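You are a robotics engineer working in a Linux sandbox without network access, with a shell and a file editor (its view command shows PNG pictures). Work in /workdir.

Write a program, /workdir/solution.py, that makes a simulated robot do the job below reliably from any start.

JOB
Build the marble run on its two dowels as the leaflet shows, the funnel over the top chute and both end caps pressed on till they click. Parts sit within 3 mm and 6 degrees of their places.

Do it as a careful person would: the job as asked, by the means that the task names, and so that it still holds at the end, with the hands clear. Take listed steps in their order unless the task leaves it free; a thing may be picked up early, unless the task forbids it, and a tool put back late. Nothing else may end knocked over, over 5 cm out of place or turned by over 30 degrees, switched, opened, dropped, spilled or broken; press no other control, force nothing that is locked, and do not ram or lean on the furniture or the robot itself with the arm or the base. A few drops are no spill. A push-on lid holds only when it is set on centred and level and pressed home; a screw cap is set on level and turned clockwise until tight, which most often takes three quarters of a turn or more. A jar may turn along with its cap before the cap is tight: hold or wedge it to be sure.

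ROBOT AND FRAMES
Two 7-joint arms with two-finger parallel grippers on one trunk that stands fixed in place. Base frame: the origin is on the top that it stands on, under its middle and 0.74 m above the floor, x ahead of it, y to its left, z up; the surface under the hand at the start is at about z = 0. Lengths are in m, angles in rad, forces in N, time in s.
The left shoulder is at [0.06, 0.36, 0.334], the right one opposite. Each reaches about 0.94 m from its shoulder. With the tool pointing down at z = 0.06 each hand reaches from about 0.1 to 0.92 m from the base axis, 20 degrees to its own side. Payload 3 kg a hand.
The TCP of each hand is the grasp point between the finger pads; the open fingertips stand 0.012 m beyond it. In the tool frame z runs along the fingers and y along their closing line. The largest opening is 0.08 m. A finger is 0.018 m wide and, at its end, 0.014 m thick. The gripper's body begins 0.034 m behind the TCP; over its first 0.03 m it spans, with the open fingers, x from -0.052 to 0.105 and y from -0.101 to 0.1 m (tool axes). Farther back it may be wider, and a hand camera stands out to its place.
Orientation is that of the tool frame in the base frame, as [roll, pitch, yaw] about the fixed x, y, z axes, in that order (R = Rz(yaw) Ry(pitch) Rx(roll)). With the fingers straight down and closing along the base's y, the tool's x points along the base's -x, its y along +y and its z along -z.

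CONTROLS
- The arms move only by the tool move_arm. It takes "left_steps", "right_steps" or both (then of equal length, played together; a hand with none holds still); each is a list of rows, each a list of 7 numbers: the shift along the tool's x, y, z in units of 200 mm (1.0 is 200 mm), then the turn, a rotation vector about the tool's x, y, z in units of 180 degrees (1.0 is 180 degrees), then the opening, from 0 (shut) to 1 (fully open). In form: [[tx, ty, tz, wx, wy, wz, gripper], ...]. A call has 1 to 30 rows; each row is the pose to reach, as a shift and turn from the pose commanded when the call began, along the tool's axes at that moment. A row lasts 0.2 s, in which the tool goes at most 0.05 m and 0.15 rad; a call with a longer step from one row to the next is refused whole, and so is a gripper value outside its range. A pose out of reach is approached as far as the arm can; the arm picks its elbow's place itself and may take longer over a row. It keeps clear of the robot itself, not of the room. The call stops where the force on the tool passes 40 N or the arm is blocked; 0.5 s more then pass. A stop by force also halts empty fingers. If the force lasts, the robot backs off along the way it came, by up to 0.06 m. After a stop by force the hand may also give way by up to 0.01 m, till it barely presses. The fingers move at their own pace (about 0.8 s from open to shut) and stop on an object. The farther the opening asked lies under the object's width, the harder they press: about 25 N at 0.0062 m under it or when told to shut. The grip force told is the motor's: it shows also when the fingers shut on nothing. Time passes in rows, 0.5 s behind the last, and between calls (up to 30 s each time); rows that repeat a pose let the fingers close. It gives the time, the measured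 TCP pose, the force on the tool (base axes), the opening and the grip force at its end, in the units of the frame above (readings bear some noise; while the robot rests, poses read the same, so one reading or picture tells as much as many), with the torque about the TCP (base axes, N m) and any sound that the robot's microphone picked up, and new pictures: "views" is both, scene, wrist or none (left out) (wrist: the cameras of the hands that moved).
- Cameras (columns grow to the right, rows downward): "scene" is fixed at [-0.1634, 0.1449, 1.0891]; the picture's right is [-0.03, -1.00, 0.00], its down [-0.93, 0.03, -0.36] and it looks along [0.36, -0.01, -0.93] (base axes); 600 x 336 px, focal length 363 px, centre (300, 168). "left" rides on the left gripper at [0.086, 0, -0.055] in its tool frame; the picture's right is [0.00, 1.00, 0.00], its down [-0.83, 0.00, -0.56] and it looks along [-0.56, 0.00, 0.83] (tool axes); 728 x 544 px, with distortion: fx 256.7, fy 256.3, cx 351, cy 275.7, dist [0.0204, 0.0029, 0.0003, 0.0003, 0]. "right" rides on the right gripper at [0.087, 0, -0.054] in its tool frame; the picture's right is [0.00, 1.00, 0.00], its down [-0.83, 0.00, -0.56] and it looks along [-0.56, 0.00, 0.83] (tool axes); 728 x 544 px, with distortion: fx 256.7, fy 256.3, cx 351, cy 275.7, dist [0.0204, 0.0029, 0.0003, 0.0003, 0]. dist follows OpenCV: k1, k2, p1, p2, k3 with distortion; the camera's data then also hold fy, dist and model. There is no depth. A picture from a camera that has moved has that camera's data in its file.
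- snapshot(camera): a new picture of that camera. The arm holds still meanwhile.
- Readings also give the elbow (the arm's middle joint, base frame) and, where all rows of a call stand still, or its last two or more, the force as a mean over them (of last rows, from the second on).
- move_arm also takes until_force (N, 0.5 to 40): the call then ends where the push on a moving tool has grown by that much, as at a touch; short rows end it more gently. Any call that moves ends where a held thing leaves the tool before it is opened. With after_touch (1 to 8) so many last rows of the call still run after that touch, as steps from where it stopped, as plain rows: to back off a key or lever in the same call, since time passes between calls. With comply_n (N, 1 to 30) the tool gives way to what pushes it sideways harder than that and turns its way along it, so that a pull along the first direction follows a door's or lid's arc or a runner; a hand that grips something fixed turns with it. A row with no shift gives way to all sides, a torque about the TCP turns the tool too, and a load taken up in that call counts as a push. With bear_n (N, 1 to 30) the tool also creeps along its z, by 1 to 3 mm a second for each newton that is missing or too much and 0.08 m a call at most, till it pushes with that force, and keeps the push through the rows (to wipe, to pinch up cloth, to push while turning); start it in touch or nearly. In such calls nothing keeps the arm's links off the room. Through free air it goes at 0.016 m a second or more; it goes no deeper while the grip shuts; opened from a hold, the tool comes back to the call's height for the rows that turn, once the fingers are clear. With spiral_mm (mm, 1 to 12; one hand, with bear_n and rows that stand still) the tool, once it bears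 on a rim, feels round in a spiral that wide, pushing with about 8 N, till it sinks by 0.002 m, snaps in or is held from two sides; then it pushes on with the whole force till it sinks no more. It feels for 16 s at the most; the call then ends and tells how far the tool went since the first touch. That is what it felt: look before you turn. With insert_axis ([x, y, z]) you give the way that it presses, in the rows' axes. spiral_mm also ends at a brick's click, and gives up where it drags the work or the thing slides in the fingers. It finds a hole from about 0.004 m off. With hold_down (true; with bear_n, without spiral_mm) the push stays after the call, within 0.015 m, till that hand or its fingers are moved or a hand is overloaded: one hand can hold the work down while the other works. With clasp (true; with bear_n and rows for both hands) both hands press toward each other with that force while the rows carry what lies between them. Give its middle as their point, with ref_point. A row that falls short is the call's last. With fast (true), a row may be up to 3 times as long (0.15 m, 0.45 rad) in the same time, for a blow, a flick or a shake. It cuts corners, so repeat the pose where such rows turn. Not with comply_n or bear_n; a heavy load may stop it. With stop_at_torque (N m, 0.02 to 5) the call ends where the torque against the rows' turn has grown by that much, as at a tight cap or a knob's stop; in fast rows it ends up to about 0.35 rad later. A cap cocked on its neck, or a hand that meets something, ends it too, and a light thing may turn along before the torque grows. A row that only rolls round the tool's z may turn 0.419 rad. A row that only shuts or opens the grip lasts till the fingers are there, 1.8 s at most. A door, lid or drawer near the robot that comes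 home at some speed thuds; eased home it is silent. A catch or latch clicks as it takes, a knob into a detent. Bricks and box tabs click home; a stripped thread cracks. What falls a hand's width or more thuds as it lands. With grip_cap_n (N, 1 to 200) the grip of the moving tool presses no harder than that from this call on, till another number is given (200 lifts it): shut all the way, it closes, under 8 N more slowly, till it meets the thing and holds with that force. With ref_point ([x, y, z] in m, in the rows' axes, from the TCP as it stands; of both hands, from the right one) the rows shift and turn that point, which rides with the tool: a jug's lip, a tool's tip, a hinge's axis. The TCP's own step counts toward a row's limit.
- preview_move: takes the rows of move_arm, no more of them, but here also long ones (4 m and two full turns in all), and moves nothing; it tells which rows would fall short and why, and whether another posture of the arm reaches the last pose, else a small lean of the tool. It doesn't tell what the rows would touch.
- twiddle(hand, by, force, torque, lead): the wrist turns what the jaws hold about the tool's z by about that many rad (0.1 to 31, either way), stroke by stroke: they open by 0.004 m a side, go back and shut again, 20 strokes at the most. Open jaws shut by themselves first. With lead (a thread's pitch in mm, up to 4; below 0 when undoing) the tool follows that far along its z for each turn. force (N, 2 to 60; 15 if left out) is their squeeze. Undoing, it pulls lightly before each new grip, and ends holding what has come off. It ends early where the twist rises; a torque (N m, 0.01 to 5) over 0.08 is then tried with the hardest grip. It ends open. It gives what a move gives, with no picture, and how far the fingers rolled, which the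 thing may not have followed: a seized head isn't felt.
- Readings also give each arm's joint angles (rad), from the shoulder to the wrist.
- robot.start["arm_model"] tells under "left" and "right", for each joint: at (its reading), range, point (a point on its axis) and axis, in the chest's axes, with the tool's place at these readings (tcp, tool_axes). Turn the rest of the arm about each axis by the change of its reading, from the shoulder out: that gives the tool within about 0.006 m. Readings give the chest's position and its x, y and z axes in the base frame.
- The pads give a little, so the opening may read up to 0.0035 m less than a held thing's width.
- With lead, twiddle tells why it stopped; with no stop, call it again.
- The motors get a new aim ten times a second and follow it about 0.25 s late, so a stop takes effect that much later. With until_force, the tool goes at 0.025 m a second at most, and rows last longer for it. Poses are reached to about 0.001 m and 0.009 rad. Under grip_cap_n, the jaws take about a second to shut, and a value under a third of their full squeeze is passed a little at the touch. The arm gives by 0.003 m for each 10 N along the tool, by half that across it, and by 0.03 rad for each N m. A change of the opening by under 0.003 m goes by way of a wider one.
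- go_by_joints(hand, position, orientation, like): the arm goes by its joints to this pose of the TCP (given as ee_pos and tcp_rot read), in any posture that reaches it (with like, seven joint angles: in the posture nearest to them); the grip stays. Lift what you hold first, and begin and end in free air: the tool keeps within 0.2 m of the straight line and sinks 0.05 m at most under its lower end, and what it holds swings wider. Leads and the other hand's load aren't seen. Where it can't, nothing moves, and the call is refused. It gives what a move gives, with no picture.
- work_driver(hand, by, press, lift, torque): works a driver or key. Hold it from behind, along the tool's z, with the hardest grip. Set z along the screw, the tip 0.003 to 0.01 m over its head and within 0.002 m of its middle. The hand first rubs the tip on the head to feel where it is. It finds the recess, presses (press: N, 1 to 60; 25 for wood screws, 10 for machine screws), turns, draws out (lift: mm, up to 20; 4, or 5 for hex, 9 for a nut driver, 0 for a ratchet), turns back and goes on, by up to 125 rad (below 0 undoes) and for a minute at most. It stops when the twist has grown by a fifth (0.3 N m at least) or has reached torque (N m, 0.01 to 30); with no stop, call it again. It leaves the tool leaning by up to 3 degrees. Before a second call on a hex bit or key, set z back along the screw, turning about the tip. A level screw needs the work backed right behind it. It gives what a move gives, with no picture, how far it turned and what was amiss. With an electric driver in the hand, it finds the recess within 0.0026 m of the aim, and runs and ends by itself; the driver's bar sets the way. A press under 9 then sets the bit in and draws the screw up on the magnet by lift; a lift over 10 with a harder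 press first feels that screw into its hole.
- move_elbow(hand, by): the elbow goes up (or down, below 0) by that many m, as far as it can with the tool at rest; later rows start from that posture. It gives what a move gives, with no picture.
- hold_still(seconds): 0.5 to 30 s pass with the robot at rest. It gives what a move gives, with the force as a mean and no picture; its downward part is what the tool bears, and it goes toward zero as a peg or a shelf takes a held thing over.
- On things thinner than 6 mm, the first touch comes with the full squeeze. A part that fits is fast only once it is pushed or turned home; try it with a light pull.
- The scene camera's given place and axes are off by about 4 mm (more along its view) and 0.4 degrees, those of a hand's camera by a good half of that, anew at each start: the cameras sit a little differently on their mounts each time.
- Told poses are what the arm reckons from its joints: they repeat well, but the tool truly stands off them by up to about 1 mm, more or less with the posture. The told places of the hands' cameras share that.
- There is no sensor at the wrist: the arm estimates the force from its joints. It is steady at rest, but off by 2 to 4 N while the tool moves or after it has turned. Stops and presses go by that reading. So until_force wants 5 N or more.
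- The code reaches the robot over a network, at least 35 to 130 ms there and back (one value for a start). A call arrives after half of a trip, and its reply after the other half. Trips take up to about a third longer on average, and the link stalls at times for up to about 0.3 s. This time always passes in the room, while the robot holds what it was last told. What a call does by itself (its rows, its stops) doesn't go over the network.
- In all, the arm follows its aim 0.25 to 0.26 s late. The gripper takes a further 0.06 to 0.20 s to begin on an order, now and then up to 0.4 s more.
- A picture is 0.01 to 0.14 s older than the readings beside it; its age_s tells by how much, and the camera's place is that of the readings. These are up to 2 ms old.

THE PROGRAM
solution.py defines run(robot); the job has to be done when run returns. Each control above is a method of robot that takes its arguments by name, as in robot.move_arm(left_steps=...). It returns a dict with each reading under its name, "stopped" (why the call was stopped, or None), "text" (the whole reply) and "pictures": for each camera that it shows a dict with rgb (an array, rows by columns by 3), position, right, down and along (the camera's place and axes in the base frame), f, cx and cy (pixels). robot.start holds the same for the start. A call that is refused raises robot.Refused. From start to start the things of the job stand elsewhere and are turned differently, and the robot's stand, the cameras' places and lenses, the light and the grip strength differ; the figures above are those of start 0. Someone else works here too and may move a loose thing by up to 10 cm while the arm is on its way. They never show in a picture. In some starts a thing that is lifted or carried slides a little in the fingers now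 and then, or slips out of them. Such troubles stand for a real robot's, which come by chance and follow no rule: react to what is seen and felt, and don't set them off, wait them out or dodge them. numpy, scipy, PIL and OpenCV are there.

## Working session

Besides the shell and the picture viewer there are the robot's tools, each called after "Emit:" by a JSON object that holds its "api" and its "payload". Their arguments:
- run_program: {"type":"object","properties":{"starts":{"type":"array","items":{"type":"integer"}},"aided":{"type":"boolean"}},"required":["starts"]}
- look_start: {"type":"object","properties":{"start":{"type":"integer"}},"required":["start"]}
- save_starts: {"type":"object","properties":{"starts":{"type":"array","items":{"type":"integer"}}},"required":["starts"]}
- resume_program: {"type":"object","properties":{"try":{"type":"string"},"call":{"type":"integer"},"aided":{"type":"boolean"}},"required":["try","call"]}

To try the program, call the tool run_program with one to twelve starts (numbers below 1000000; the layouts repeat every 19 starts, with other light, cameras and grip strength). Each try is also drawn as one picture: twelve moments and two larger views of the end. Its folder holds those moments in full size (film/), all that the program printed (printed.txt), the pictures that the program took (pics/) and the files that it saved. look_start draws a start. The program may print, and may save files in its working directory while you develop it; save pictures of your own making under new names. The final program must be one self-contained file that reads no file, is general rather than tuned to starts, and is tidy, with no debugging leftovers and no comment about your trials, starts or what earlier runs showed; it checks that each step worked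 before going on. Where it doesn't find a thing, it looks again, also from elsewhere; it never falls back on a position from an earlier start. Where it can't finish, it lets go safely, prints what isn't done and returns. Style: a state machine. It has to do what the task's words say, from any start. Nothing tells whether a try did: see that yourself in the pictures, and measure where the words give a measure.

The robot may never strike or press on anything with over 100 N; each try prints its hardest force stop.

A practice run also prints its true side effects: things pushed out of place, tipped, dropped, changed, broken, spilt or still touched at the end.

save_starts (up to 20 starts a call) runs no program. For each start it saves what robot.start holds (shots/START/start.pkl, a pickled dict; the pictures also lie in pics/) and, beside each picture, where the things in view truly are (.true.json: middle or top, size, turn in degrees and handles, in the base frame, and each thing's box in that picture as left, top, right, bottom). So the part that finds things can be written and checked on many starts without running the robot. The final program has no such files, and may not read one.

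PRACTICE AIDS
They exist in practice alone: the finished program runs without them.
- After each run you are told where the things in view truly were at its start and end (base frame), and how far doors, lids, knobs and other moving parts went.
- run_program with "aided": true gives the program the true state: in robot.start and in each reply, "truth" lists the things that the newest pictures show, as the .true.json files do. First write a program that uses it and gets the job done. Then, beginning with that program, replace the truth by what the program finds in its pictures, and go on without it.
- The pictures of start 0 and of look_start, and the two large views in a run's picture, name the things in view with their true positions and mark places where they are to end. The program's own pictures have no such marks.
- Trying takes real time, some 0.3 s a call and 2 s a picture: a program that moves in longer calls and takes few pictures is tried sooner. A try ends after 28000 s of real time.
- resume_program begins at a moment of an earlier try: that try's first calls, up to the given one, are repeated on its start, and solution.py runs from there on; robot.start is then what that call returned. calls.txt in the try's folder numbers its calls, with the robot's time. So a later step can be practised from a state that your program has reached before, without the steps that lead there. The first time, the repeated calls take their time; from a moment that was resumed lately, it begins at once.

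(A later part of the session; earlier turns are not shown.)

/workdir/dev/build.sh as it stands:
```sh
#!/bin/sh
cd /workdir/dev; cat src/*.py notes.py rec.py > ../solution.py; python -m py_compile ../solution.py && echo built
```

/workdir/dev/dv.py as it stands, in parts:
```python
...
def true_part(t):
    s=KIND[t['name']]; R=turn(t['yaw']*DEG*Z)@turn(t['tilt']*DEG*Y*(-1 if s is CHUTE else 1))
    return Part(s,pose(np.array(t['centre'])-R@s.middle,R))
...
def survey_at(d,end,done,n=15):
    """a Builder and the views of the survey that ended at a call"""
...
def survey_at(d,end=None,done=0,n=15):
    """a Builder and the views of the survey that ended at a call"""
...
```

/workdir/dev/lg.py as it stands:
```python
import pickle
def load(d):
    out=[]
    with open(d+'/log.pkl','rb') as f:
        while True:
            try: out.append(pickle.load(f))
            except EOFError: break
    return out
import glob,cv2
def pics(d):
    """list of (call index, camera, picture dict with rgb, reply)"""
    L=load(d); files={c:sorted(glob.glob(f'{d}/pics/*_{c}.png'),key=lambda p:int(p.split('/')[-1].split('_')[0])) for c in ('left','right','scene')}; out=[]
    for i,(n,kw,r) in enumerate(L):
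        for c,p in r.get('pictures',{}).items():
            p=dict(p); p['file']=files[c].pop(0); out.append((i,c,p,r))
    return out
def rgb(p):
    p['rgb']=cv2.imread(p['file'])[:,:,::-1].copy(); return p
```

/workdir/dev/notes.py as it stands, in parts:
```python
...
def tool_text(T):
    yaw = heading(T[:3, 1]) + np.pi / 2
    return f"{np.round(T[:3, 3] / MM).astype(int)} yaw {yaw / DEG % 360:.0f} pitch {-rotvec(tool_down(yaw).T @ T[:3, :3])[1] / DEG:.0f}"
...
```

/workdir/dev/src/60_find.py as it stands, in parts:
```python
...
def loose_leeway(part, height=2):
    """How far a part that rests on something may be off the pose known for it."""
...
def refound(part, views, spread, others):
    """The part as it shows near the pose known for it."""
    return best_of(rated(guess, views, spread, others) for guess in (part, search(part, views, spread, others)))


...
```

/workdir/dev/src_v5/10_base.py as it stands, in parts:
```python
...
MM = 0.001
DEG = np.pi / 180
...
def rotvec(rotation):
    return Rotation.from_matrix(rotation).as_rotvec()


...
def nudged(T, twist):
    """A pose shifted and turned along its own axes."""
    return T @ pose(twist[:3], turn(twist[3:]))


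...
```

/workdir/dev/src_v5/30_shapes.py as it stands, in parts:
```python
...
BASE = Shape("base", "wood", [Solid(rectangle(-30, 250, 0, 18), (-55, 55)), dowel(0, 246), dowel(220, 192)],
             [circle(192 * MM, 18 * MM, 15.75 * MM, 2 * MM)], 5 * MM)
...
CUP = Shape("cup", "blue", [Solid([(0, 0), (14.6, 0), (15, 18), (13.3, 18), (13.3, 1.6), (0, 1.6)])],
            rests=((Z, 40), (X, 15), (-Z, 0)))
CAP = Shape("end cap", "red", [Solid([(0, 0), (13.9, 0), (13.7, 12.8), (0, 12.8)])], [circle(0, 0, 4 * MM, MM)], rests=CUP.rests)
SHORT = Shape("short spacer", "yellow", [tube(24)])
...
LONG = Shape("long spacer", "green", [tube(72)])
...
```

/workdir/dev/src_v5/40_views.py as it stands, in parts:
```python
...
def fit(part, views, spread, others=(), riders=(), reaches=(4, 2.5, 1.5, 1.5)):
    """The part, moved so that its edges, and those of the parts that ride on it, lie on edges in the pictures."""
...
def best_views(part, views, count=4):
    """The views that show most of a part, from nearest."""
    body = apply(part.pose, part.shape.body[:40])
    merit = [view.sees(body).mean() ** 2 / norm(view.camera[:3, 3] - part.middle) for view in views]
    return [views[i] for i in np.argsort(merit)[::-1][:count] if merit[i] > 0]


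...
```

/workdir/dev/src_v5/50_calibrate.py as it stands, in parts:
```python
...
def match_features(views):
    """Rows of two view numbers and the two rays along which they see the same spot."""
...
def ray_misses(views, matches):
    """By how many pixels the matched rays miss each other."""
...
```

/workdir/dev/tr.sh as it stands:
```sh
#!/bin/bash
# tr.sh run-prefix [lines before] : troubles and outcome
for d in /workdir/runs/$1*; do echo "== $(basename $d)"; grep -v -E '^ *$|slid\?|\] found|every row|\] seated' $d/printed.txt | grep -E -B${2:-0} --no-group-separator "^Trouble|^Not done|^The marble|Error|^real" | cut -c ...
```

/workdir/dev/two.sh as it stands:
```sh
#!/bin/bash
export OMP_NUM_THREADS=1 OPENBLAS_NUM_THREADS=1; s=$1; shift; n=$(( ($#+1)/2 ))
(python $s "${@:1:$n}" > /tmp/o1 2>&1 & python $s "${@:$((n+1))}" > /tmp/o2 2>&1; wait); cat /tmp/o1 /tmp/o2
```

View /tmp/a.png

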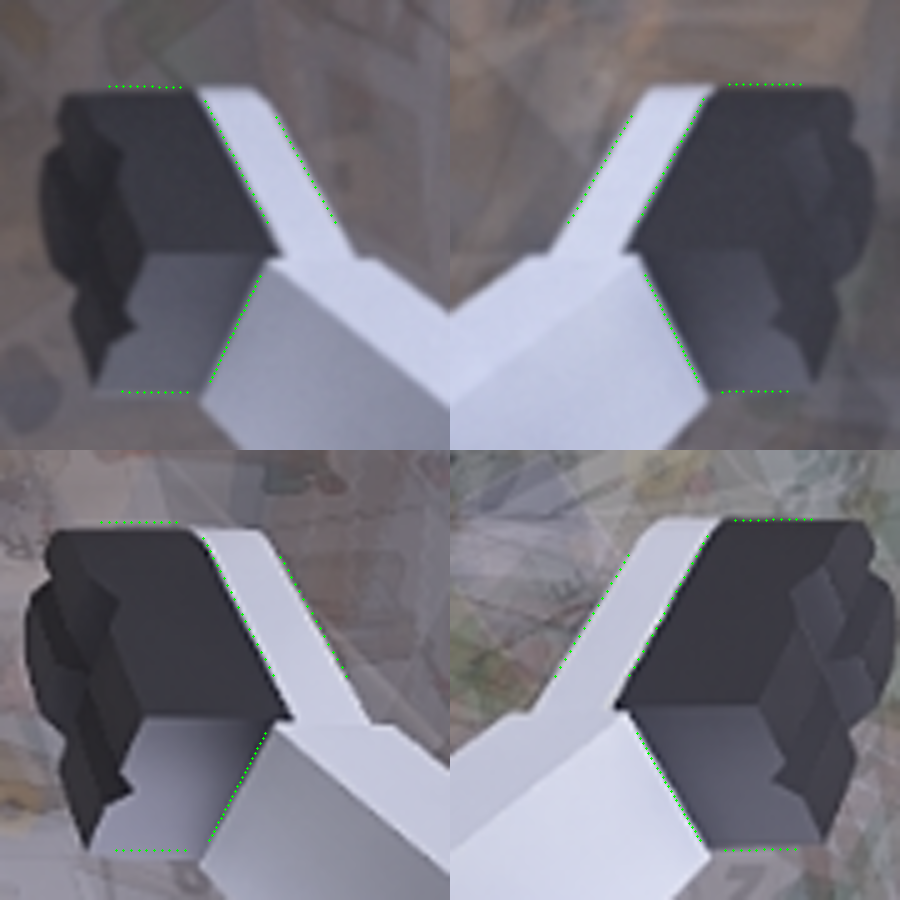

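```bash
cd /workdir/dev; cat > t34.py <<'E'
from dv import *
import sys
for d in sys.argv[1:]:
    b,vs=survey_at(d); o=d[-11:]
    for arm in b.arms:
        own=[v for v in vs if v.arm is arm]; E=[]
        for t in b.truth:
            p=true_part(t)
            if p.shape in (SHORT,LONG,CAP,BASE,CUP) and t['tilt']<2 and len(best_views(p,own,8))>2:
                q=fit(p,best_views(p,own,8),loose_leeway(p))
                if q.score>.4: E.append((q.middle-p.middle)/MM)
        o+=f" | {np.round(arm.mount[:3,3]/MM,1)} {np.round(rotvec(arm.mount[:3,:3])/DEG,2)} err {np.round(np.median(E,0),1)}"
    print(o,flush=True)
E
./two.sh t34.py ../runs/01[789]* ../runs/020*
```

```text
017_start38 | [0.5 1.6 2.6] [ 0.03  0.24 -0.13] err [-0.1 -0.4 -0.6] | [ 1.3  0.7 -0.2] [-0.14  0.11  0.06] err [-0.1  0.   0.4]
017_start39 | [-0.1  0.7  2.8] [ 0.15 -0.07  0.07] err [ 0.6 -0.8 -0.7] | [-2.6 -1.4 -0.4] [ 0.14 -0.01 -0.13] err [-0.3 -0.1  0.2]
017_start40 | [2.  1.4 1.6] [-0.26  0.01 -0.11] err [0.3 0.8 0.8] | [-0.2 -0.3 -4.3] [-0.23 -0.13  0.05] err [-0.4 -0.8 -0.1]
017_start41 | [-1.5 -1.8 -0.7] [-0.12  0.26 -0.14] err [-0.7  0.9 -0.4] | [ 1.1  1.1 -3.4] [ 0.05  0.05 -0.16] err [0.1 0.3 0.4]
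017_start42 | [0.9 3.1 1.3] [0.02 0.02 0.04] err [-0.3 -0.4 -0.2] | [-0.7 -0.3  0.2] [ 0.17  0.22 -0.12] err [-0.2 -0.5  0.2]
017_start43 | [-0.7 -3.3 -2.3] [-0.06 -0.02 -0.05] err [ 0.6  0.3 -1.2] | [-0.5 -1.5 -1.9] [-0.13 -0.08 -0.08] err [ 0.3  0.6 -0.4]
017_start44 | [-0.4  1.2  2.2] [-0.29  0.22  0.  ] err [ 0.4 -0.2 -0.7] | [ 0.9  0.8 -3. ] [-0.24 -0.12  0.05] err [-0.1  0.2  0.1]
017_start45 | [ 3.8 -0.7  0.8] [-0.17  0.02 -0.27] err [-0.1  0.4 -0.5] | [ 2.6 -2.7  2.4] [-0.23  0.1  -0.35] err [-0.3 -0.5  0.1]
017_start46 | [ 0.9  1.4 -7.1] [-0.18  0.27  0.07] err [-0.3  0.5 -0.2] | [ 2.3 -1.5 -1.1] [-0.26  0.29  0.05] err [ 1.2 -2.9 -1.3]
017_start47 | [-4.1 -0.3  1.9] [-0.1  -0.18 -0.08] err [-0.4 -0.6 -1.4] | [-0.2 -0.9  4.3] [-0.21  0.19  0.25] err [0.1 0.4 0.4]
018_start48 | [-0.7  0.3  3.1] [ 0.12  0.04 -0.02] err [ 0.1  0.2 -1.1] | [ 1.1 -1.  -1.4] [-0.28  0.15  0.12] err [ 0.6  0.  -0.2]
018_start49 | [ 0.3 -1.1  1.8] [-0.15 -0.23 -0.18] err [-1.7 -0.1  0.5] | [-0.4  0.1  3.4] [-0.09  0.19  0.22] err [-0.7 -0.5  0.5]
018_start50 | [-1.8  1.8  2.3] [-0.17  0.12 -0.04] err [ 0.1 -0.2  0.9] | [-1.4  1.2 -1. ] [0.08 0.34 0.24] err [-0.  -0.1  0.2]
018_start51 | [ 1.7 -0.1 -0.1] [ 0.12  0.12 -0.12] err [ 0.1 -0.  -0.4] | [ 1.5  1.5 -2.7] [-0.25 -0.04  0.01] err [-0.2  0.4  0.4]
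018_start52 | [ 1.  -1.8 -1.5] [0.1  0.05 0.09] err [0.  0.5 0.8] | [-4.2  2.6  0.3] [-0.11  0.09 -0.25] err [ 0.1  0.2 -0.6]
018_start53 | [-1.3 -0.1 -0.6] [-0.1   0.31 -0.05] err [-0.8  0.2 -0.3] | [-1.2  1.5  2. ] [-0.08 -0.03 -0.01] err [-0.7 -0.1 -0. ]
018_start54 | [0.5 0.3 2.4] [-0.32  0.05 -0.09] err [ 0.2 -0.7  0.9] | [0.4 1.  5.3] [0.14 0.   0.35] err [ 0.2 -0.  -0.5]
018_start55 | [ 2.  -1.7  2.5] [-0.18 -0.11 -0.06] err [ 0.3  0.2 -1. ] | [ 0.3 -0.9  2.9] [-0.23  0.12 -0.15] err [ 0.5 -0.3 -0.7]
018_start56 | [-1.3 -3.7  1.2] [ 0.03 -0.13 -0.02] err [-0.2 -0.5 -1.1] | [ 0.2 -1.9 -0.8] [-0.18  0.23  0.  ] err [ 0.4  0.4 -0.2]
019_start57 | [-1.   0.3 -2.1] [-0.34  0.17 -0.15] err [ 0.2 -0.6 -0.3] | [ 1.8  1.3 -1.7] [-0.1  -0.03 -0.27] err [ 1.2 -0.2 -0.2]
019_start58 | [ 2.   1.7 -4.3] [-0.39  0.27  0.19] err [ 0.8 -0.1 -1.4] | [ 1.8 -0.5  0.4] [-0.08 -0.14  0.03] err [ 0.5 -0.1 -0.9]
019_start59 | [-1.3  3.3 -2.9] [-0.15  0.01 -0.25] err [-0.8 -0.1  0.2] | [0.6 1.8 1.7] [-0.17  0.17 -0.29] err [ 0.2 -0.1  0.7]
019_start60 | [ 0.3  0.4 -1.6] [ 0.01 -0.09  0.03] err [-0.5  0.1 -0.6] | [-0.1 -1.5 -2.2] [-0.31  0.15 -0.17] err [-0.  -0.   0.7]
019_start64 | [0.3 2.  2.6] [-0.13  0.04  0.04] err [-0.5  0.5 -1.3] | [0.7 0.6 0.1] [-0.17  0.11 -0.09] err [-1.   0.2  0.3]
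019_start65 | [-0.8 -0.6 -6.9] [-0.04 -0.15 -0.24] err [-0.   0.3 -0.7] | [-1.7  0.6  4.1] [-0.19  0.07  0.1 ] err [-0.2  0.4  0.1]
019_start66 | [-0.7 -1.3 -1.1] [-0.11  0.01 -0.06] err [ 0.  -0.1 -0.2] | [-0.8 -0.5 -5.5] [0.01 0.08 0.17] err [-0.8 -0.3  0.3]
019_start67 | [-0.5 -0.5  2.6] [0.07 0.18 0.13] err [ 0.1 -0.2 -0.5] | [-1.1 -0.1 -1.4] [-0.29  0.07  0.15] err [ 0.3 -0.5 -0.1]
019_start68 | [ 0.8  0.3 -1.4] [-0.16  0.04 -0.03] err [-0.4 -1.1  0.2] | [-0.7 -1.3  0.3] [-0.15  0.1  -0.07] err [ 0.5 -0.6 -0.9]
019_start72 | [ 1.6  1.6 -1.9] [-0.01  0.26 -0.33] err [-0.1 -0.3 -0.8] | [-0.6  0.3 -0.8] [-0.3  -0.11 -0.12] err [ 0.3 -0.4  0.3]
019_start73 | [ 0.1 -0.4 -1.7] [-0.08  0.31  0.  ] err [-0.3 -0.2  0.1] | [ 2.5  0.9 -0.8] [0.   0.24 0.02] err [ 0.3 -0.1  0.9]
019_start74 | [-0.5 -1.4  1.1] [ 0.03 -0.03  0.18] err [ 0.  -0.2  0.1] | [0.7 0.2 0.1] [-0.15 -0.11  0.09] err [ 0.2  0.2 -0.4]
020_start61 | [ 1.3 -1.5 -1.6] [-0.11  0.19  0.11] err [ 0.4 -0.3  0.7] | [ 0.2 -2.1  0.6] [0.19 0.21 0.13] err [ 0.4 -0.3 -0.5]
020_start62 | [-0.6 -1.4 -0.8] [-0.    0.33  0.02] err [ 0.3 -0.2 -0.4] | [ 2.   1.2 -0.6] [-0.08 -0.25  0.06] err [ 0.5 -0.4  0.1]
020_start63 | [-0.   0.2  2.2] [-0.09  0.18  0.07] err [-0.1  0.1 -0.3] | [-1.2 -0.3  0.4] [ 0.17  0.13 -0.06] err [ 0.3 -0.   0.2]
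020_start69 | [ 2.3 -1.1 -0.9] [-0.04 -0.09  0.21] err [-0.  -0.3  0.4] | [-1.2  3.   0.4] [0.   0.29 0.18] err [-0.7 -0.6 -0.3]
020_start70 | [-2.7 -0.7  2.8] [-0.1  -0.03 -0.04] err [ 0.1  0.1 -1. ] | [-0.4  1.3  2.8] [-0.08  0.07  0.16] err [ 1.3 -0.8 -0.5]
020_start71 | [-1.5 -1.9  0.1] [-0.2  -0.23  0.04] err [-0.1 -0.4 -0.4] | [1.7 1.9 2.6] [ 0.02 -0.06  0.17] err [ 0.2  0.1 -0.3]
020_start75 | [-0.4  1.5  1.5] [-0.06 -0.04  0.11] err [-1.  -0.4  0.7] | [ 2.8 -0.5 -1.1] [-0.38 -0.02  0.02] err [ 0.   0.1 -0.4]
020_start76 | [0.5 0.7 3.4] [-0.04  0.42 -0.01] err [-0.1 -0.3 -0.1] | [0.  0.6 0.2] [-0.03 -0.22  0.02] err [-1.1 -0.5  0. ]
020_start77 | [-2.   2.7  6.1] [ 0.14  0.06 -0.06] err [-0.4  0.5 -1.6] | [-0.6  0.4  0.5] [-0.41  0.26 -0.06] err [ 0.2  0.  -0.6]
020_start78 | [ 1.1  1.9 -5.9] [-0.03  0.21  0.05] err [-0.5 -1.2  1.1] | [-1.   0.5  3.7] [ 0.02 -0.02  0.23] err [ 0.2 -0.4 -1.2]
```

```bash
cd /workdir/dev; cat > t33.py <<'E'
from dv import *
b,vs=survey_at('017_start46'); arm=b.arms[1]; own=[v for v in vs if v.arm is arm]
M=match_features(own); r=ray_misses(own,M); M=M[abs(r)<12]; r=r[abs(r)<12]
print(len(M),np.median(abs(r)))
for i in range(8):
    print(i,' '.join(f'{np.median(r[s]):5.1f}({s.sum():3})' if s.any() else '   -      ' for j in range(8) for s in [(M[:,0]==i)&(M[:,1]==j)]))
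for v in own:
    E=[]
    for t in b.truth:
        p=true_part(t)
        if p.shape in (SHORT,LONG,CAP,BASE,CUP) and best_views(p,[v]):
            q=refound(p,[v],loose_leeway(p,0.01),[])
            if q.score>.4: E.append((q.middle-p.middle)/MM)
    print(tool_text(v.tool),np.median(E,0) if E else None)
m0=arm.mount
def f(t):
    arm.mount=nudged(np.eye(4),t); return ray_misses(own,M)
x=least_squares(f,np.zeros(6),loss='cauchy',f_scale=.7,x_scale=1e-3).x; print(x[:3]/MM,x[3:]/DEG,np.median(abs(f(x))))
E
python t33.py
```

```text
1477 0.586191751851077
0    -        -0.1( 64)   0.5( 38)   0.2( 77)   0.6( 13)   0.3( 52)  -0.7( 16)  -0.3( 14)
1    -          -         0.5( 65)  -0.4( 30)  -0.4( 17)  -0.3( 28)  -6.5(  5)  -1.6( 15)
2    -          -          -        -0.5( 34)  -0.7( 58)  -0.3( 54)  -0.9( 15)  -0.9( 41)
3    -          -          -          -         0.2( 56)   0.1(142)  -0.5( 35)  -0.4( 40)
4    -          -          -          -          -         0.2(121)  -0.2( 38)  -0.4( 82)
5    -          -          -          -          -          -        -0.6( 63)  -0.4( 92)
6    -          -          -          -          -          -          -         0.4(172)
7    -          -          -          -          -          -          -          -      
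[480  60 340] yaw 190 pitch -15 [ 0.94 -2.16 -0.  ]
[290 100 340] yaw 200 pitch -25 [ 2.02 -2.05 -0.  ]
[220 -50 340] yaw 180 pitch -20 [ 3.7 -3.1 -0. ]
[440 -60 340] yaw 290 pitch -10 [ 1.07 -3.91 -0.  ]
[ 310 -180  340] yaw 250 pitch -25 [ 1.55 -3.85 -0.  ]
[ 440 -180  340] yaw 170 pitch -25 [ 1.37 -3.83 -0.  ]
[ 500 -380  340] yaw 180 pitch -12 [-0.55 -2.41 -0.  ]
[ 370 -380  340] yaw 150 pitch -25 [-0.04 -4.03 -0.  ]
[ 3.61 -0.29 -0.9 ] [-0.09  0.16  0.11] 0.553694869134724
```

```bash
cd /workdir/dev; ./build.sh
```

```text
built
```

Emit:
{"api": "run_program", "payload": {"starts": [80,81,82,83,88,89,90,91,92,94,96,97], "aided": true}}

```text
start 80: the program ran to its end; ended at 879 s after 342 calls; force stops 0; side effects: none; picture: runs/023_start80/film.png
truly, at the start (base frame, m): catch cup middle [0.266, 0.018, 0.009], turned -37.0 degrees; short spacer middle [0.307, -0.22, 0.016], turned -79.0 degrees; medium spacer middle [0.196, -0.242, 0.024], turned -110.0 degrees; marble chute middle [0.361, 0.343, 0.034], turned -168.0 degrees; short spacer middle [0.143, -0.223, 0.012], turned 177.0 degrees; long spacer middle [0.488, -0.083, 0.036], turned -155.0 degrees; marble chute middle [0.371, 0.296, 0.034], turned -168.0 degrees; short spacer middle [0.47, -0.027, 0.012], turned -138.0 degrees; long spacer middle [0.287, -0.137, 0.04], turned -176.0 degrees; marble chute middle [0.185, 0.194, 0.013], turned 85.0 degrees; marble funnel middle [0.2, -0.131, 0.014], turned -56.0 degrees; red end cap middle [0.25, 0.148, 0.007], turned 153.0 degrees; red end cap middle [0.152, -0.04, 0.007], turned -68.0 degrees; marble run leaflet middle [0.629, 0.045, 0.133], turned -90.0 degrees; chute rest middle [0.371, 0.296, 0.022], turned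 -78.0 degrees; marble run base middle [0.365, 0.045, 0.123], turned -90.0 degrees
truly, at the end (base frame, m): catch cup middle [0.363, -0.036, 0.023], turned -110.0 degrees; marble chute middle [0.363, 0.046, 0.064], turned -91.0 degrees; short spacer middle [0.363, -0.064, 0.154], turned -148.0 degrees; long spacer middle [0.365, 0.156, 0.154], turned -131.0 degrees; marble chute middle [0.364, 0.046, 0.188], turned -91.0 degrees; long spacer middle [0.363, -0.064, 0.092], turned -165.0 degrees; marble chute middle [0.364, 0.046, 0.126], turned 90.0 degrees; marble funnel middle [0.366, 0.125, 0.222], turned -89.0 degrees; red end cap middle [0.363, -0.064, 0.189], turned 123.0 degrees; red end cap middle [0.365, 0.156, 0.243], turned -108.0 degrees

start 81: the program ran to its end; ended at 1144 s after 406 calls; force stops 0; side effects: none; picture: runs/023_start81/film.png
truly, at the start (base frame, m): short spacer middle [0.276, -0.143, 0.012], turned 91.0 degrees; medium spacer middle [0.271, -0.102, 0.024], turned 92.0 degrees; marble chute middle [0.397, 0.377, 0.013], turned -180.0 degrees; short spacer middle [0.567, -0.247, 0.012], turned 20.0 degrees; long spacer middle [0.445, -0.148, 0.036], turned 18.0 degrees; marble chute middle [0.365, 0.235, 0.034], turned -180.0 degrees; short spacer middle [0.478, -0.305, 0.012], turned 81.0 degrees; long spacer middle [0.488, -0.072, 0.036], turned -86.0 degrees; marble chute middle [0.365, 0.187, 0.034], turned -180.0 degrees; marble funnel middle [0.265, -0.223, 0.023], turned -96.0 degrees; red end cap middle [0.258, 0.032, 0.007], turned -73.0 degrees; red end cap middle [0.187, -0.026, 0.007], turned 167.0 degrees; marble run leaflet middle [0.621, 0.006, 0.133], turned -90.0 degrees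; marble run base middle [0.365, -0.005, 0.123], turned -90.0 degrees; spacer rack middle [0.365, -0.235, 0.015], turned -90.0 degrees; chute rest middle [0.365, 0.235, 0.022], turned -90.0 degrees
truly, at the end (base frame, m): catch cup middle [0.364, -0.088, 0.023], turned -124.0 degrees; short spacer middle [0.364, -0.116, 0.03], turned 96.0 degrees; medium spacer middle [0.364, 0.104, 0.042], turned 127.0 degrees; marble chute middle [0.364, -0.005, 0.126], turned 90.0 degrees; long spacer middle [0.365, 0.104, 0.154], turned 43.0 degrees; marble chute middle [0.364, -0.006, 0.064], turned -90.0 degrees; short spacer middle [0.364, -0.116, 0.154], turned 79.0 degrees; long spacer middle [0.364, -0.116, 0.092], turned -102.0 degrees; marble chute middle [0.365, -0.005, 0.188], turned -90.0 degrees; marble funnel middle [0.365, 0.073, 0.222], turned -90.0 degrees; red end cap middle [0.365, 0.104, 0.243], turned -4.0 degrees; red end cap middle [0.364, -0.116, 0.191], turned -112.0 degrees

start 82: the program ran to its end; ended at 1208 s after 445 calls; force stops 0; side effects: none; picture: runs/023_start82/film.png
truly, at the start (base frame, m): catch cup middle [0.262, 0.01, 0.009], turned 92.0 degrees; short spacer middle [0.23, -0.217, 0.016], turned 129.0 degrees; medium spacer middle [0.396, -0.265, 0.024], turned -103.0 degrees; marble chute middle [0.276, 0.426, 0.015], turned -8.0 degrees; short spacer middle [0.483, -0.068, 0.012], turned 134.0 degrees; long spacer middle [0.31, -0.195, 0.04], turned 76.0 degrees; marble chute middle [0.31, 0.325, 0.034], turned -174.0 degrees; short spacer middle [0.472, 0.007, 0.012], turned -163.0 degrees; long spacer middle [0.296, -0.128, 0.04], turned 175.0 degrees; marble chute middle [0.315, 0.278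, 0.034], turned -174.0 degrees; marble funnel middle [0.232, -0.101, 0.016], turned 97.0 degrees; red end cap middle [0.479, 0.092, 0.007], turned 82.0 degrees; red end cap middle [0.197, 0.04, 0.007], turned 122.0 degrees; marble run leaflet middle [0.619, 0.052, 0.133], turned -90.0 degrees; marble run base middle [0.365, 0.045, 0.123], turned -90.0 degrees; chute rest middle [0.31, 0.325, 0.022], turned -84.0 degrees
truly, at the end (base frame, m): catch cup middle [0.365, -0.036, 0.023], turned 144.0 degrees; short spacer middle [0.364, -0.064, 0.154], turned 152.0 degrees; medium spacer middle [0.364, 0.156, 0.042], turned -78.0 degrees; marble chute middle [0.366, 0.045, 0.188], turned -90.0 degrees; short spacer middle [0.365, 0.156, 0.092], turned 158.0 degrees; long spacer middle [0.365, 0.155, 0.154], turned 106.0 degrees; marble chute middle [0.365, 0.045, 0.064], turned -90.0 degrees; short spacer middle [0.365, -0.065, 0.03], turned 174.0 degrees; long spacer middle [0.365, -0.064, 0.092], turned -175.0 degrees; marble chute middle [0.365, 0.046, 0.126], turned 90.0 degrees; marble funnel middle [0.365, 0.124, 0.222], turned -91.0 degrees; red end cap middle [0.365, 0.155, 0.243], turned 77.0 degrees; red end cap middle [0.365, -0.064, 0.191], turned 23.0 degrees

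start 83: the program ran to its end; ended at 880 s after 335 calls; force stops 0; side effects: none; picture: runs/023_start83/film.png
truly, at the start (base frame, m): catch cup middle [0.469, 0.118, 0.009], turned 6.0 degrees; short spacer middle [0.185, -0.001, 0.012], turned 53.0 degrees; medium spacer middle [0.158, 0.061, 0.024], turned 130.0 degrees; marble chute middle [0.321, 0.352, 0.034], turned -174.0 degrees; short spacer middle [0.468, -0.062, 0.012], turned 69.0 degrees; long spacer middle [0.135, -0.196, 0.009], turned -85.0 degrees; marble chute middle [0.326, 0.304, 0.034], turned -174.0 degrees; short spacer middle [0.522, -0.254, 0.012], turned 105.0 degrees; long spacer middle [0.47, 0.006, 0.036], turned -11.0 degrees; marble chute middle [0.331, 0.256, 0.034], turned -174.0 degrees; marble funnel middle [0.248, -0.163, 0.023], turned -54.0 degrees; red end cap middle [0.233, 0.121, 0.007], turned 172.0 degrees; red end cap middle [0.257, 0.017, 0.007], turned -177.0 degrees; marble run leaflet middle [0.629, 0.045, 0.133], turned -90.0 degrees; marble run base middle [0.365, 0.045, 0.123], turned -90.0 degrees; spacer rack middle [0.324, -0.177, 0.015], turned -85.0 degrees
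truly, at the end (base frame, m): catch cup middle [0.363, -0.036, 0.023], turned 38.0 degrees; short spacer middle [0.363, -0.064, 0.154], turned 63.0 degrees; medium spacer middle [0.365, 0.156, 0.042], turned 120.0 degrees; marble chute middle [0.363, 0.046, 0.126], turned 90.0 degrees; short spacer middle [0.365, 0.156, 0.092], turned 103.0 degrees; long spacer middle [0.364, 0.157, 0.154], turned 143.0 degrees; marble chute middle [0.363, 0.046, 0.064], turned -90.0 degrees; short spacer middle [0.363, -0.064, 0.03], turned 136.0 degrees; long spacer middle [0.363, -0.064, 0.092], turned -27.0 degrees; marble chute middle [0.364, 0.047, 0.188], turned -90.0 degrees; marble funnel middle [0.364, 0.125, 0.222], turned -92.0 degrees; red end cap middle [0.363, -0.063, 0.191], turned 132.0 degrees; red end cap middle [0.365, 0.156, 0.243], turned -108.0 degrees

start 88: the program ran to its end; ended at 899 s after 346 calls; force stops 0; side effects: none; picture: runs/023_start88/film.png
truly, at the start (base frame, m): catch cup middle [0.123, 0.021, 0.009], turned 95.0 degrees; short spacer middle [0.177, -0.035, 0.012], turned 120.0 degrees; medium spacer middle [0.488, -0.012, 0.024], turned -8.0 degrees; marble chute middle [0.366, 0.331, 0.034], turned -177.0 degrees; short spacer middle [0.239, -0.025, 0.012], turned 57.0 degrees; long spacer middle [0.269, -0.243, 0.04], turned 44.0 degrees; marble chute middle [0.368, 0.283, 0.034], turned -177.0 degrees; short spacer middle [0.243, 0.018, 0.012], turned -155.0 degrees; long spacer middle [0.113, -0.135, 0.036], turned 162.0 degrees; marble chute middle [0.371, 0.235, 0.034], turned -177.0 degrees; marble funnel middle [0.453, -0.164, 0.021], turned 8.0 degrees; red end cap middle [0.252, 0.116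, 0.007], turned 34.0 degrees; red end cap middle [0.24, -0.095, 0.007], turned 98.0 degrees; marble run leaflet middle [0.624, 0.058, 0.133], turned -89.0 degrees; chute rest middle [0.368, 0.283, 0.022], turned -87.0 degrees; marble run base middle [0.365, 0.045, 0.123], turned -90.0 degrees
truly, at the end (base frame, m): catch cup middle [0.365, -0.038, 0.023], turned -173.0 degrees; marble chute middle [0.365, 0.044, 0.126], turned 90.0 degrees; short spacer middle [0.366, -0.066, 0.154], turned 67.0 degrees; long spacer middle [0.365, -0.065, 0.092], turned 59.0 degrees; marble chute middle [0.365, 0.045, 0.064], turned -90.0 degrees; long spacer middle [0.367, 0.154, 0.154], turned -143.0 degrees; marble chute middle [0.366, 0.044, 0.188], turned -90.0 degrees; marble funnel middle [0.367, 0.124, 0.222], turned -90.0 degrees; red end cap middle [0.366, 0.155, 0.243], turned 94.0 degrees; red end cap middle [0.365, -0.065, 0.189], turned 127.0 degrees

start 89: the program ran to its end; ended at 998 s after 371 calls; force stops 0; side effects: none; picture: runs/023_start89/film.png
truly, at the start (base frame, m): catch cup middle [0.117, 0.013, 0.009], turned 143.0 degrees; short spacer middle [0.478, 0.004, 0.012], turned 72.0 degrees; medium spacer middle [0.461, 0.114, 0.024], turned 137.0 degrees; marble chute middle [0.323, 0.361, 0.034], turned -164.0 degrees; short spacer middle [0.273, 0.022, 0.012], turned 38.0 degrees; long spacer middle [0.372, -0.265, 0.036], turned -70.0 degrees; marble chute middle [0.337, 0.315, 0.034], turned -164.0 degrees; short spacer middle [0.468, -0.088, 0.012], turned -54.0 degrees; long spacer middle [0.276, -0.138, 0.04], turned 68.0 degrees; marble chute middle [0.35, 0.269, 0.034], turned -164.0 degrees; marble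 funnel middle [0.3, -0.228, 0.016], turned 57.0 degrees; red end cap middle [0.22, 0.137, 0.007], turned 31.0 degrees; red end cap middle [0.22, 0.035, 0.007], turned 45.0 degrees; marble run leaflet middle [0.625, 0.057, 0.133], turned -90.0 degrees; marble run base middle [0.365, 0.045, 0.123], turned -90.0 degrees; chute rest middle [0.337, 0.315, 0.022], turned -74.0 degrees
truly, at the end (base frame, m): catch cup middle [0.365, -0.038, 0.023], turned -80.0 degrees; marble chute middle [0.365, 0.045, 0.126], turned 90.0 degrees; long spacer middle [0.365, 0.154, 0.154], turned -34.0 degrees; marble chute middle [0.364, 0.044, 0.064], turned -90.0 degrees; long spacer middle [0.365, -0.066, 0.092], turned 74.0 degrees; marble chute middle [0.365, 0.044, 0.188], turned -90.0 degrees; marble funnel middle [0.365, 0.123, 0.222], turned -89.0 degrees; red end cap middle [0.365, -0.066, 0.189], turned 0.0 degrees; red end cap middle [0.365, 0.154, 0.245], turned 45.0 degrees

start 90: the program ran to its end; ended at 1447 s after 484 calls; force stops 0; side effects: none; picture: runs/023_start90/film.png
truly, at the start (base frame, m): catch cup middle [0.18, 0.108, 0.009], turned 71.0 degrees; short spacer middle [0.193, -0.105, 0.012], turned 66.0 degrees; medium spacer middle [0.45, -0.024, 0.024], turned -80.0 degrees; marble chute middle [0.335, 0.296, 0.034], turned 168.0 degrees; short spacer middle [0.129, -0.123, 0.012], turned 135.0 degrees; long spacer middle [0.583, -0.295, 0.036], turned -29.0 degrees; marble chute middle [0.325, 0.249, 0.034], turned 168.0 degrees; short spacer middle [0.47, -0.076, 0.012], turned 74.0 degrees; long spacer middle [0.481, -0.159, 0.036], turned -143.0 degrees; marble chute middle [0.316, 0.202, 0.034], turned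 168.0 degrees; marble funnel middle [0.286, -0.241, 0.023], turned -50.0 degrees; red end cap middle [0.132, 0.031, 0.007], turned 169.0 degrees; red end cap middle [0.257, -0.043, 0.007], turned 150.0 degrees; marble run leaflet middle [0.629, -0.005, 0.133], turned -90.0 degrees; marble run base middle [0.365, -0.005, 0.123], turned -90.0 degrees; chute rest middle [0.325, 0.249, 0.022], turned -102.0 degrees
truly, at the end (base frame, m): short spacer middle [0.365, 0.105, 0.092], turned 98.0 degrees; medium spacer middle [0.365, 0.105, 0.042], turned -75.0 degrees; marble chute middle [0.365, -0.004, 0.188], turned -90.0 degrees; short spacer middle [0.365, -0.115, 0.154], turned 163.0 degrees; long spacer middle [0.365, 0.105, 0.154], turned 22.0 degrees; marble chute middle [0.364, -0.004, 0.064], turned -90.0 degrees; long spacer middle [0.365, -0.115, 0.092], turned -146.0 degrees; marble chute middle [0.365, -0.004, 0.126], turned 90.0 degrees; marble funnel middle [0.365, 0.074, 0.222], turned -90.0 degrees; red end cap middle [0.365, -0.115, 0.189], turned 79.0 degrees; red end cap middle [0.365, 0.105, 0.245], turned 70.0 degrees

start 91: the program ran to its end; ended at 961 s after 349 calls; force stops 0; side effects: none; picture: runs/023_start91/film.png
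truly, at the start (base frame, m): catch cup middle [0.191, 0.093, 0.009], turned -117.0 degrees; short spacer middle [0.494, -0.068, 0.012], turned -41.0 degrees; medium spacer middle [0.322, -0.235, 0.028], turned -125.0 degrees; marble chute middle [0.306, 0.37, 0.034], turned 175.0 degrees; short spacer middle [0.465, 0.118, 0.012], turned 21.0 degrees; long spacer middle [0.495, -0.002, 0.036], turned 4.0 degrees; marble chute middle [0.302, 0.322, 0.034], turned 175.0 degrees; short spacer middle [0.225, -0.019, 0.012], turned -103.0 degrees; long spacer middle [0.43, -0.268, 0.036], turned 3.0 degrees; marble chute middle [0.297, 0.274, 0.034], turned 175.0 degrees; marble funnel middle [0.148, -0.195, 0.014], turned 55.0 degrees; red end cap middle [0.127, 0.072, 0.007], turned -73.0 degrees; red end cap middle [0.162, -0.079, 0.007], turned 89.0 degrees; marble run leaflet middle [0.629, 0.045, 0.133], turned -90.0 degrees; chute rest middle [0.302, 0.322, 0.022], turned -95.0 degrees; marble run base middle [0.365, 0.045, 0.123], turned -90.0 degrees
truly, at the end (base frame, m): catch cup middle [0.366, -0.038, 0.023], turned -34.0 degrees; marble chute middle [0.365, 0.045, 0.126], turned 90.0 degrees; long spacer middle [0.365, -0.065, 0.092], turned -11.0 degrees; marble chute middle [0.365, 0.045, 0.064], turned -90.0 degrees; short spacer middle [0.365, -0.066, 0.154], turned -95.0 degrees; long spacer middle [0.364, 0.154, 0.154], turned 34.0 degrees; marble chute middle [0.365, 0.045, 0.188], turned -90.0 degrees; marble funnel middle [0.365, 0.124, 0.222], turned -89.0 degrees; red end cap middle [0.364, 0.155, 0.245], turned -138.0 degrees; red end cap middle [0.365, -0.065, 0.189], turned 59.0 degrees

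start 92: the program ran to its end; ended at 1273 s after 460 calls; force stops 0; side effects: none; picture: runs/023_start92/film.png
truly, at the start (base frame, m): catch cup middle [0.247, 0.384, 0.009], turned -170.0 degrees; short spacer middle [0.472, 0.342, 0.012], turned 28.0 degrees; medium spacer middle [0.589, -0.018, 0.024], turned -157.0 degrees; marble chute middle [0.261, 0.613, 0.013], turned -3.0 degrees; short spacer middle [0.141, -0.032, 0.012], turned 36.0 degrees; long spacer middle [0.47, 0.17, 0.036], turned -75.0 degrees; marble chute middle [0.252, 0.513, 0.034], turned -174.0 degrees; short spacer middle [0.293, -0.011, 0.016], turned 36.0 degrees; long spacer middle [0.468, 0.297, 0.036], turned 167.0 degrees; marble chute middle [0.257, 0.466, 0.034], turned -174.0 degrees; marble funnel middle [0.249, 0.114, 0.014], turned -11.0 degrees; red end cap middle [0.252, 0.265, 0.007], turned 2.0 degrees; red end cap middle [0.206, 0.189, 0.007], turned 23.0 degrees; marble run leaflet middle [0.629, 0.245, 0.133], turned -90.0 degrees; chute rest middle [0.252, 0.513, 0.022], turned -84.0 degrees; spacer rack middle [0.365, 0.015, 0.015], turned -90.0 degrees
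truly, at the end (base frame, m): catch cup middle [0.366, 0.163, 0.023], turned -7.0 degrees; short spacer middle [0.367, 0.136, 0.154], turned -7.0 degrees; marble chute middle [0.365, 0.246, 0.064], turned -90.0 degrees; long spacer middle [0.367, 0.135, 0.092], turned -71.0 degrees; marble chute middle [0.365, 0.245, 0.126], turned 91.0 degrees; long spacer middle [0.365, 0.355, 0.154], turned -172.0 degrees; marble chute middle [0.366, 0.245, 0.188], turned -89.0 degrees; marble funnel middle [0.365, 0.324, 0.222], turned -90.0 degrees; red end cap middle [0.365, 0.356, 0.245], turned 73.0 degrees; red end cap middle [0.367, 0.136, 0.189], turned 3.0 degrees

start 94: the program ran to its end; ended at 899 s after 352 calls; force stops 0; side effects: none; picture: runs/023_start94/film.png
truly, at the start (base frame, m): catch cup middle [0.273, 0.184, 0.009], turned 80.0 degrees; short spacer middle [0.415, -0.269, 0.012], turned 122.0 degrees; medium spacer middle [0.551, -0.218, 0.024], turned -132.0 degrees; marble chute middle [0.283, 0.401, 0.015], turned 168.0 degrees; short spacer middle [0.324, -0.184, 0.016], turned 126.0 degrees; long spacer middle [0.232, -0.252, 0.036], turned 158.0 degrees; marble chute middle [0.375, 0.316, 0.034], turned -170.0 degrees; short spacer middle [0.482, 0.02, 0.012], turned -145.0 degrees; long spacer middle [0.394, -0.118, 0.036], turned 86.0 degrees; marble chute middle [0.192, 0.162, 0.013], turned 89.0 degrees; marble funnel middle [0.25, -0.172, 0.018], turned -77.0 degrees; red end cap middle [0.252, 0.094, 0.007], turned -124.0 degrees; red end cap middle [0.267, -0.007, 0.007], turned 165.0 degrees; marble run leaflet middle [0.629, 0.045, 0.133], turned -90.0 degrees; chute rest middle [0.375, 0.316,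 0.022], turned -80.0 degrees; marble run base middle [0.365, 0.045, 0.123], turned -90.0 degrees
truly, at the end (base frame, m): catch cup middle [0.365, -0.037, 0.023], turned -108.0 degrees; marble chute middle [0.364, 0.045, 0.126], turned 90.0 degrees; short spacer middle [0.366, -0.064, 0.154], turned 138.0 degrees; long spacer middle [0.365, 0.155, 0.154], turned -159.0 degrees; marble chute middle [0.365, 0.046, 0.188], turned -90.0 degrees; long spacer middle [0.365, -0.065, 0.092], turned 93.0 degrees; marble chute middle [0.364, 0.045, 0.064], turned -90.0 degrees; marble funnel middle [0.365, 0.124, 0.222], turned -89.0 degrees; red end cap middle [0.365, 0.155, 0.245], turned -54.0 degrees; red end cap middle [0.365, -0.065, 0.189], turned 75.0 degrees

start 96: the program ran to its end; ended at 1045 s after 389 calls; force stops 0; side effects: none; picture: runs/023_start96/film.png
truly, at the start (base frame, m): catch cup middle [0.253, 0.066, 0.009], turned 34.0 degrees; short spacer middle [0.47, -0.003, 0.012], turned -109.0 degrees; medium spacer middle [0.278, -0.101, 0.024], turned -56.0 degrees; marble chute middle [0.446, 0.381, 0.013], turned 3.0 degrees; short spacer middle [0.56, -0.216, 0.009], turned 41.0 degrees; long spacer middle [0.572, -0.194, 0.036], turned -51.0 degrees; marble chute middle [0.38, 0.272, 0.034], turned -180.0 degrees; short spacer middle [0.13, -0.098, 0.012], turned 94.0 degrees; long spacer middle [0.341, -0.269, 0.036], turned 90.0 degrees; marble chute middle [0.38, 0.224, 0.034], turned -180.0 degrees; marble funnel middle [0.222, -0.219, 0.016], turned -140.0 degrees; red end cap middle [0.461, 0.068, 0.007], turned 101.0 degrees; red end cap middle [0.239, 0.146, 0.007], turned 159.0 degrees; marble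 run leaflet middle [0.622, 0.095, 0.133], turned -90.0 degrees; marble run base middle [0.365, 0.045, 0.123], turned -90.0 degrees; chute rest middle [0.38, 0.272, 0.022], turned -90.0 degrees
truly, at the end (base frame, m): catch cup middle [0.365, -0.037, 0.023], turned 166.0 degrees; marble chute middle [0.364, 0.045, 0.064], turned -90.0 degrees; long spacer middle [0.364, 0.155, 0.154], turned -16.0 degrees; marble chute middle [0.364, 0.045, 0.126], turned 89.0 degrees; long spacer middle [0.364, -0.065, 0.092], turned 104.0 degrees; marble chute middle [0.364, 0.045, 0.188], turned -90.0 degrees; marble funnel middle [0.364, 0.124, 0.222], turned -91.0 degrees; red end cap middle [0.364, -0.065, 0.191], turned 17.0 degrees; red end cap middle [0.365, 0.155, 0.243], turned 118.0 degrees

start 97: the program ran to its end; ended at 902 s after 349 calls; force stops 0; side effects: none; picture: runs/023_start97/film.png
truly, at the start (base frame, m): catch cup middle [0.226, 0.089, 0.009], turned -26.0 degrees; short spacer middle [0.478, 0.063, 0.012], turned 104.0 degrees; medium spacer middle [0.435, -0.129, 0.024], turned 90.0 degrees; marble chute middle [0.306, 0.385, 0.017], turned -6.0 degrees; short spacer middle [0.474, 0.166, 0.012], turned -139.0 degrees; long spacer middle [0.287, -0.165, 0.04], turned 151.0 degrees; marble chute middle [0.358, 0.304, 0.034], turned -164.0 degrees; short spacer middle [0.486, 0.115, 0.012], turned -126.0 degrees; long spacer middle [0.484, -0.076, 0.036], turned 172.0 degrees; marble chute middle [0.371, 0.258, 0.034], turned -164.0 degrees; marble funnel middle [0.129, -0.065, 0.014], turned -141.0 degrees; red end cap middle [0.469, 0.016, 0.007], turned -172.0 degrees; red end cap middle [0.259, 0.023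, 0.007], turned 60.0 degrees; marble run leaflet middle [0.623, 0.051, 0.133], turned -91.0 degrees; marble run base middle [0.365, 0.045, 0.123], turned -90.0 degrees; chute rest middle [0.358, 0.304, 0.022], turned -74.0 degrees
truly, at the end (base frame, m): catch cup middle [0.362, -0.036, 0.023], turned -169.0 degrees; marble chute middle [0.363, 0.047, 0.188], turned -91.0 degrees; short spacer middle [0.361, -0.063, 0.154], turned -171.0 degrees; long spacer middle [0.362, -0.064, 0.092], turned 161.0 degrees; marble chute middle [0.363, 0.047, 0.064], turned -91.0 degrees; long spacer middle [0.365, 0.156, 0.154], turned -161.0 degrees; marble chute middle [0.363, 0.047, 0.126], turned 89.0 degrees; marble funnel middle [0.364, 0.125, 0.222], turned -92.0 degrees; red end cap middle [0.361, -0.064, 0.189], turned 118.0 degrees; red end cap middle [0.365, 0.157, 0.245], turned 140.0 degrees
```

```bash
cd /workdir/dev; ./tr.sh 023 1
```

```text
== 023_start80
[337] press 6 [0.7 0.5 0.9] [-1.9 -3.2 16.6]
The marble run is built.
real 1130 cpu 76
== 023_start81
  [100] move_arm stopped in row 2 (left hand): the held thing left the tool; the commanded pose is now the measured one
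Trouble: stopped in row 2 (left hand): the held thing left the tool; the commanded pose is now the measured one
[328] verify funnel [363.4  73.  221.8] [ -0.6   2.2 -92.8] sc 0.61 <err [ 0.4 -0.  -0.2] y-93 t2>
Trouble: the funnel is turned aside
[401] press 6 [ 0.6 -1.   2. ] [-1.5  3.7 16.7]
The marble run is built.
real 1435 cpu 110
== 023_start82
  [191] move_arm heard: thud | stopped in row 17 (right hand): the held thing left the tool; the commanded pose is now the measured one
Trouble: stopped in row 17 (right hand): the held thing left the tool; the commanded pose is now the measured one
[350] grip 0.00 [-1.6  1.5 -0.2]
Trouble: the fingers missed the end cap
[440] press 6 [1.3 0.8 2. ] [-1.2 -1.5 18.6]
The marble run is built.
real 1514 cpu 139
== 023_start83
[330] press 4 [0.8 0.9 2.7] [-1.7 -3.2 16.7]
The marble run is built.
real 1248 cpu 107
== 023_start88
[341] press 6 [ 0.3 -1.2  1.2] [-3.   4.3 14.8]
The marble run is built.
real 1233 cpu 97
== 023_start89
[366] press 6 [0.5 0.8 1.4] [-3.9 -2.2 18.7]
The marble run is built.
real 1264 cpu 96
== 023_start90
[41] grip 0.00 [ 1.1 -1.4 -0.4]
Trouble: the fingers missed the cup
  [293] move_arm head pan, tilt: [-0.002, 1.108] | stopped in row 11 (right hand): the held thing left the tool; the commanded pose is now the measured one
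Trouble: stopped in row 11 (right hand): the held thing left the tool; the commanded pose is now the measured one
  [335] move_arm head pan, tilt: [-0.002, 1.108] | heard: thud | stopped in row 17 (right hand): the held thing left the tool; the commanded pose is now the measured one
Trouble: stopped in row 17 (right hand): the held thing left the tool; the commanded pose is now the measured one
  [484] go_by_joints head pan, tilt: [-0.002, 1.108]
The marble run is built.
real 1757 cpu 181
== 023_start91
[344] press 6 [ 0.1 -1.1  1.1] [-1.9  3.3 14.7]
The marble run is built.
real 1288 cpu 108
== 023_start92
  [40] move_arm right hand out of reach, approached as far as the arm can: row 6 (row 6: the arm would meet the other arm; short by 0.033 m and 0.0 rad)
Trouble: the right hand fell short of its pose
[46] retarget inf
Trouble: the cup can't go to its place as it is held
[304] in hand chute [366.6 241.7 218. ] [  0.1  -5.9 -88.6] sc 0.20 <err [ 1.6 -2.3 11. ] y-90 t1> [ 2.7 -0.6 -0.5] [ 0.2 -5.6  1.4] 26.80
Trouble: the chute sits awry in the fingers
[389] verify funnel [365.  324.9 221.9] [ -0.1   2.3 -87.9] sc 0.57 <err [-1.   0.9 -0.1] y-88 t2>
Trouble: the funnel is turned aside
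[455] press 6 [ 0.4 -0.1  1. ] [-1.8 -2.7 14.9]
The marble run is built.
real 1612 cpu 134
== 023_start94
[347] press 8 [ 0.5 -0.6  1.7] [-2.1  2.4 16. ]
The marble run is built.
real 1198 cpu 80
== 023_start96
  [101] move_arm stopped in row 9 (left hand): the held thing left the tool; the commanded pose is now the measured one
Trouble: stopped in row 9 (left hand): the held thing left the tool; the commanded pose is now the measured one
[384] press 6 [ 1.  -0.7  2.3] [-1.1  4.7 15.4]
The marble run is built.
real 1354 cpu 123
== 023_start97
[344] press 6 [ 0.9 -0.4  1.4] [-0.9  2.5 15.5]
The marble run is built.
real 1195 cpu 81
```

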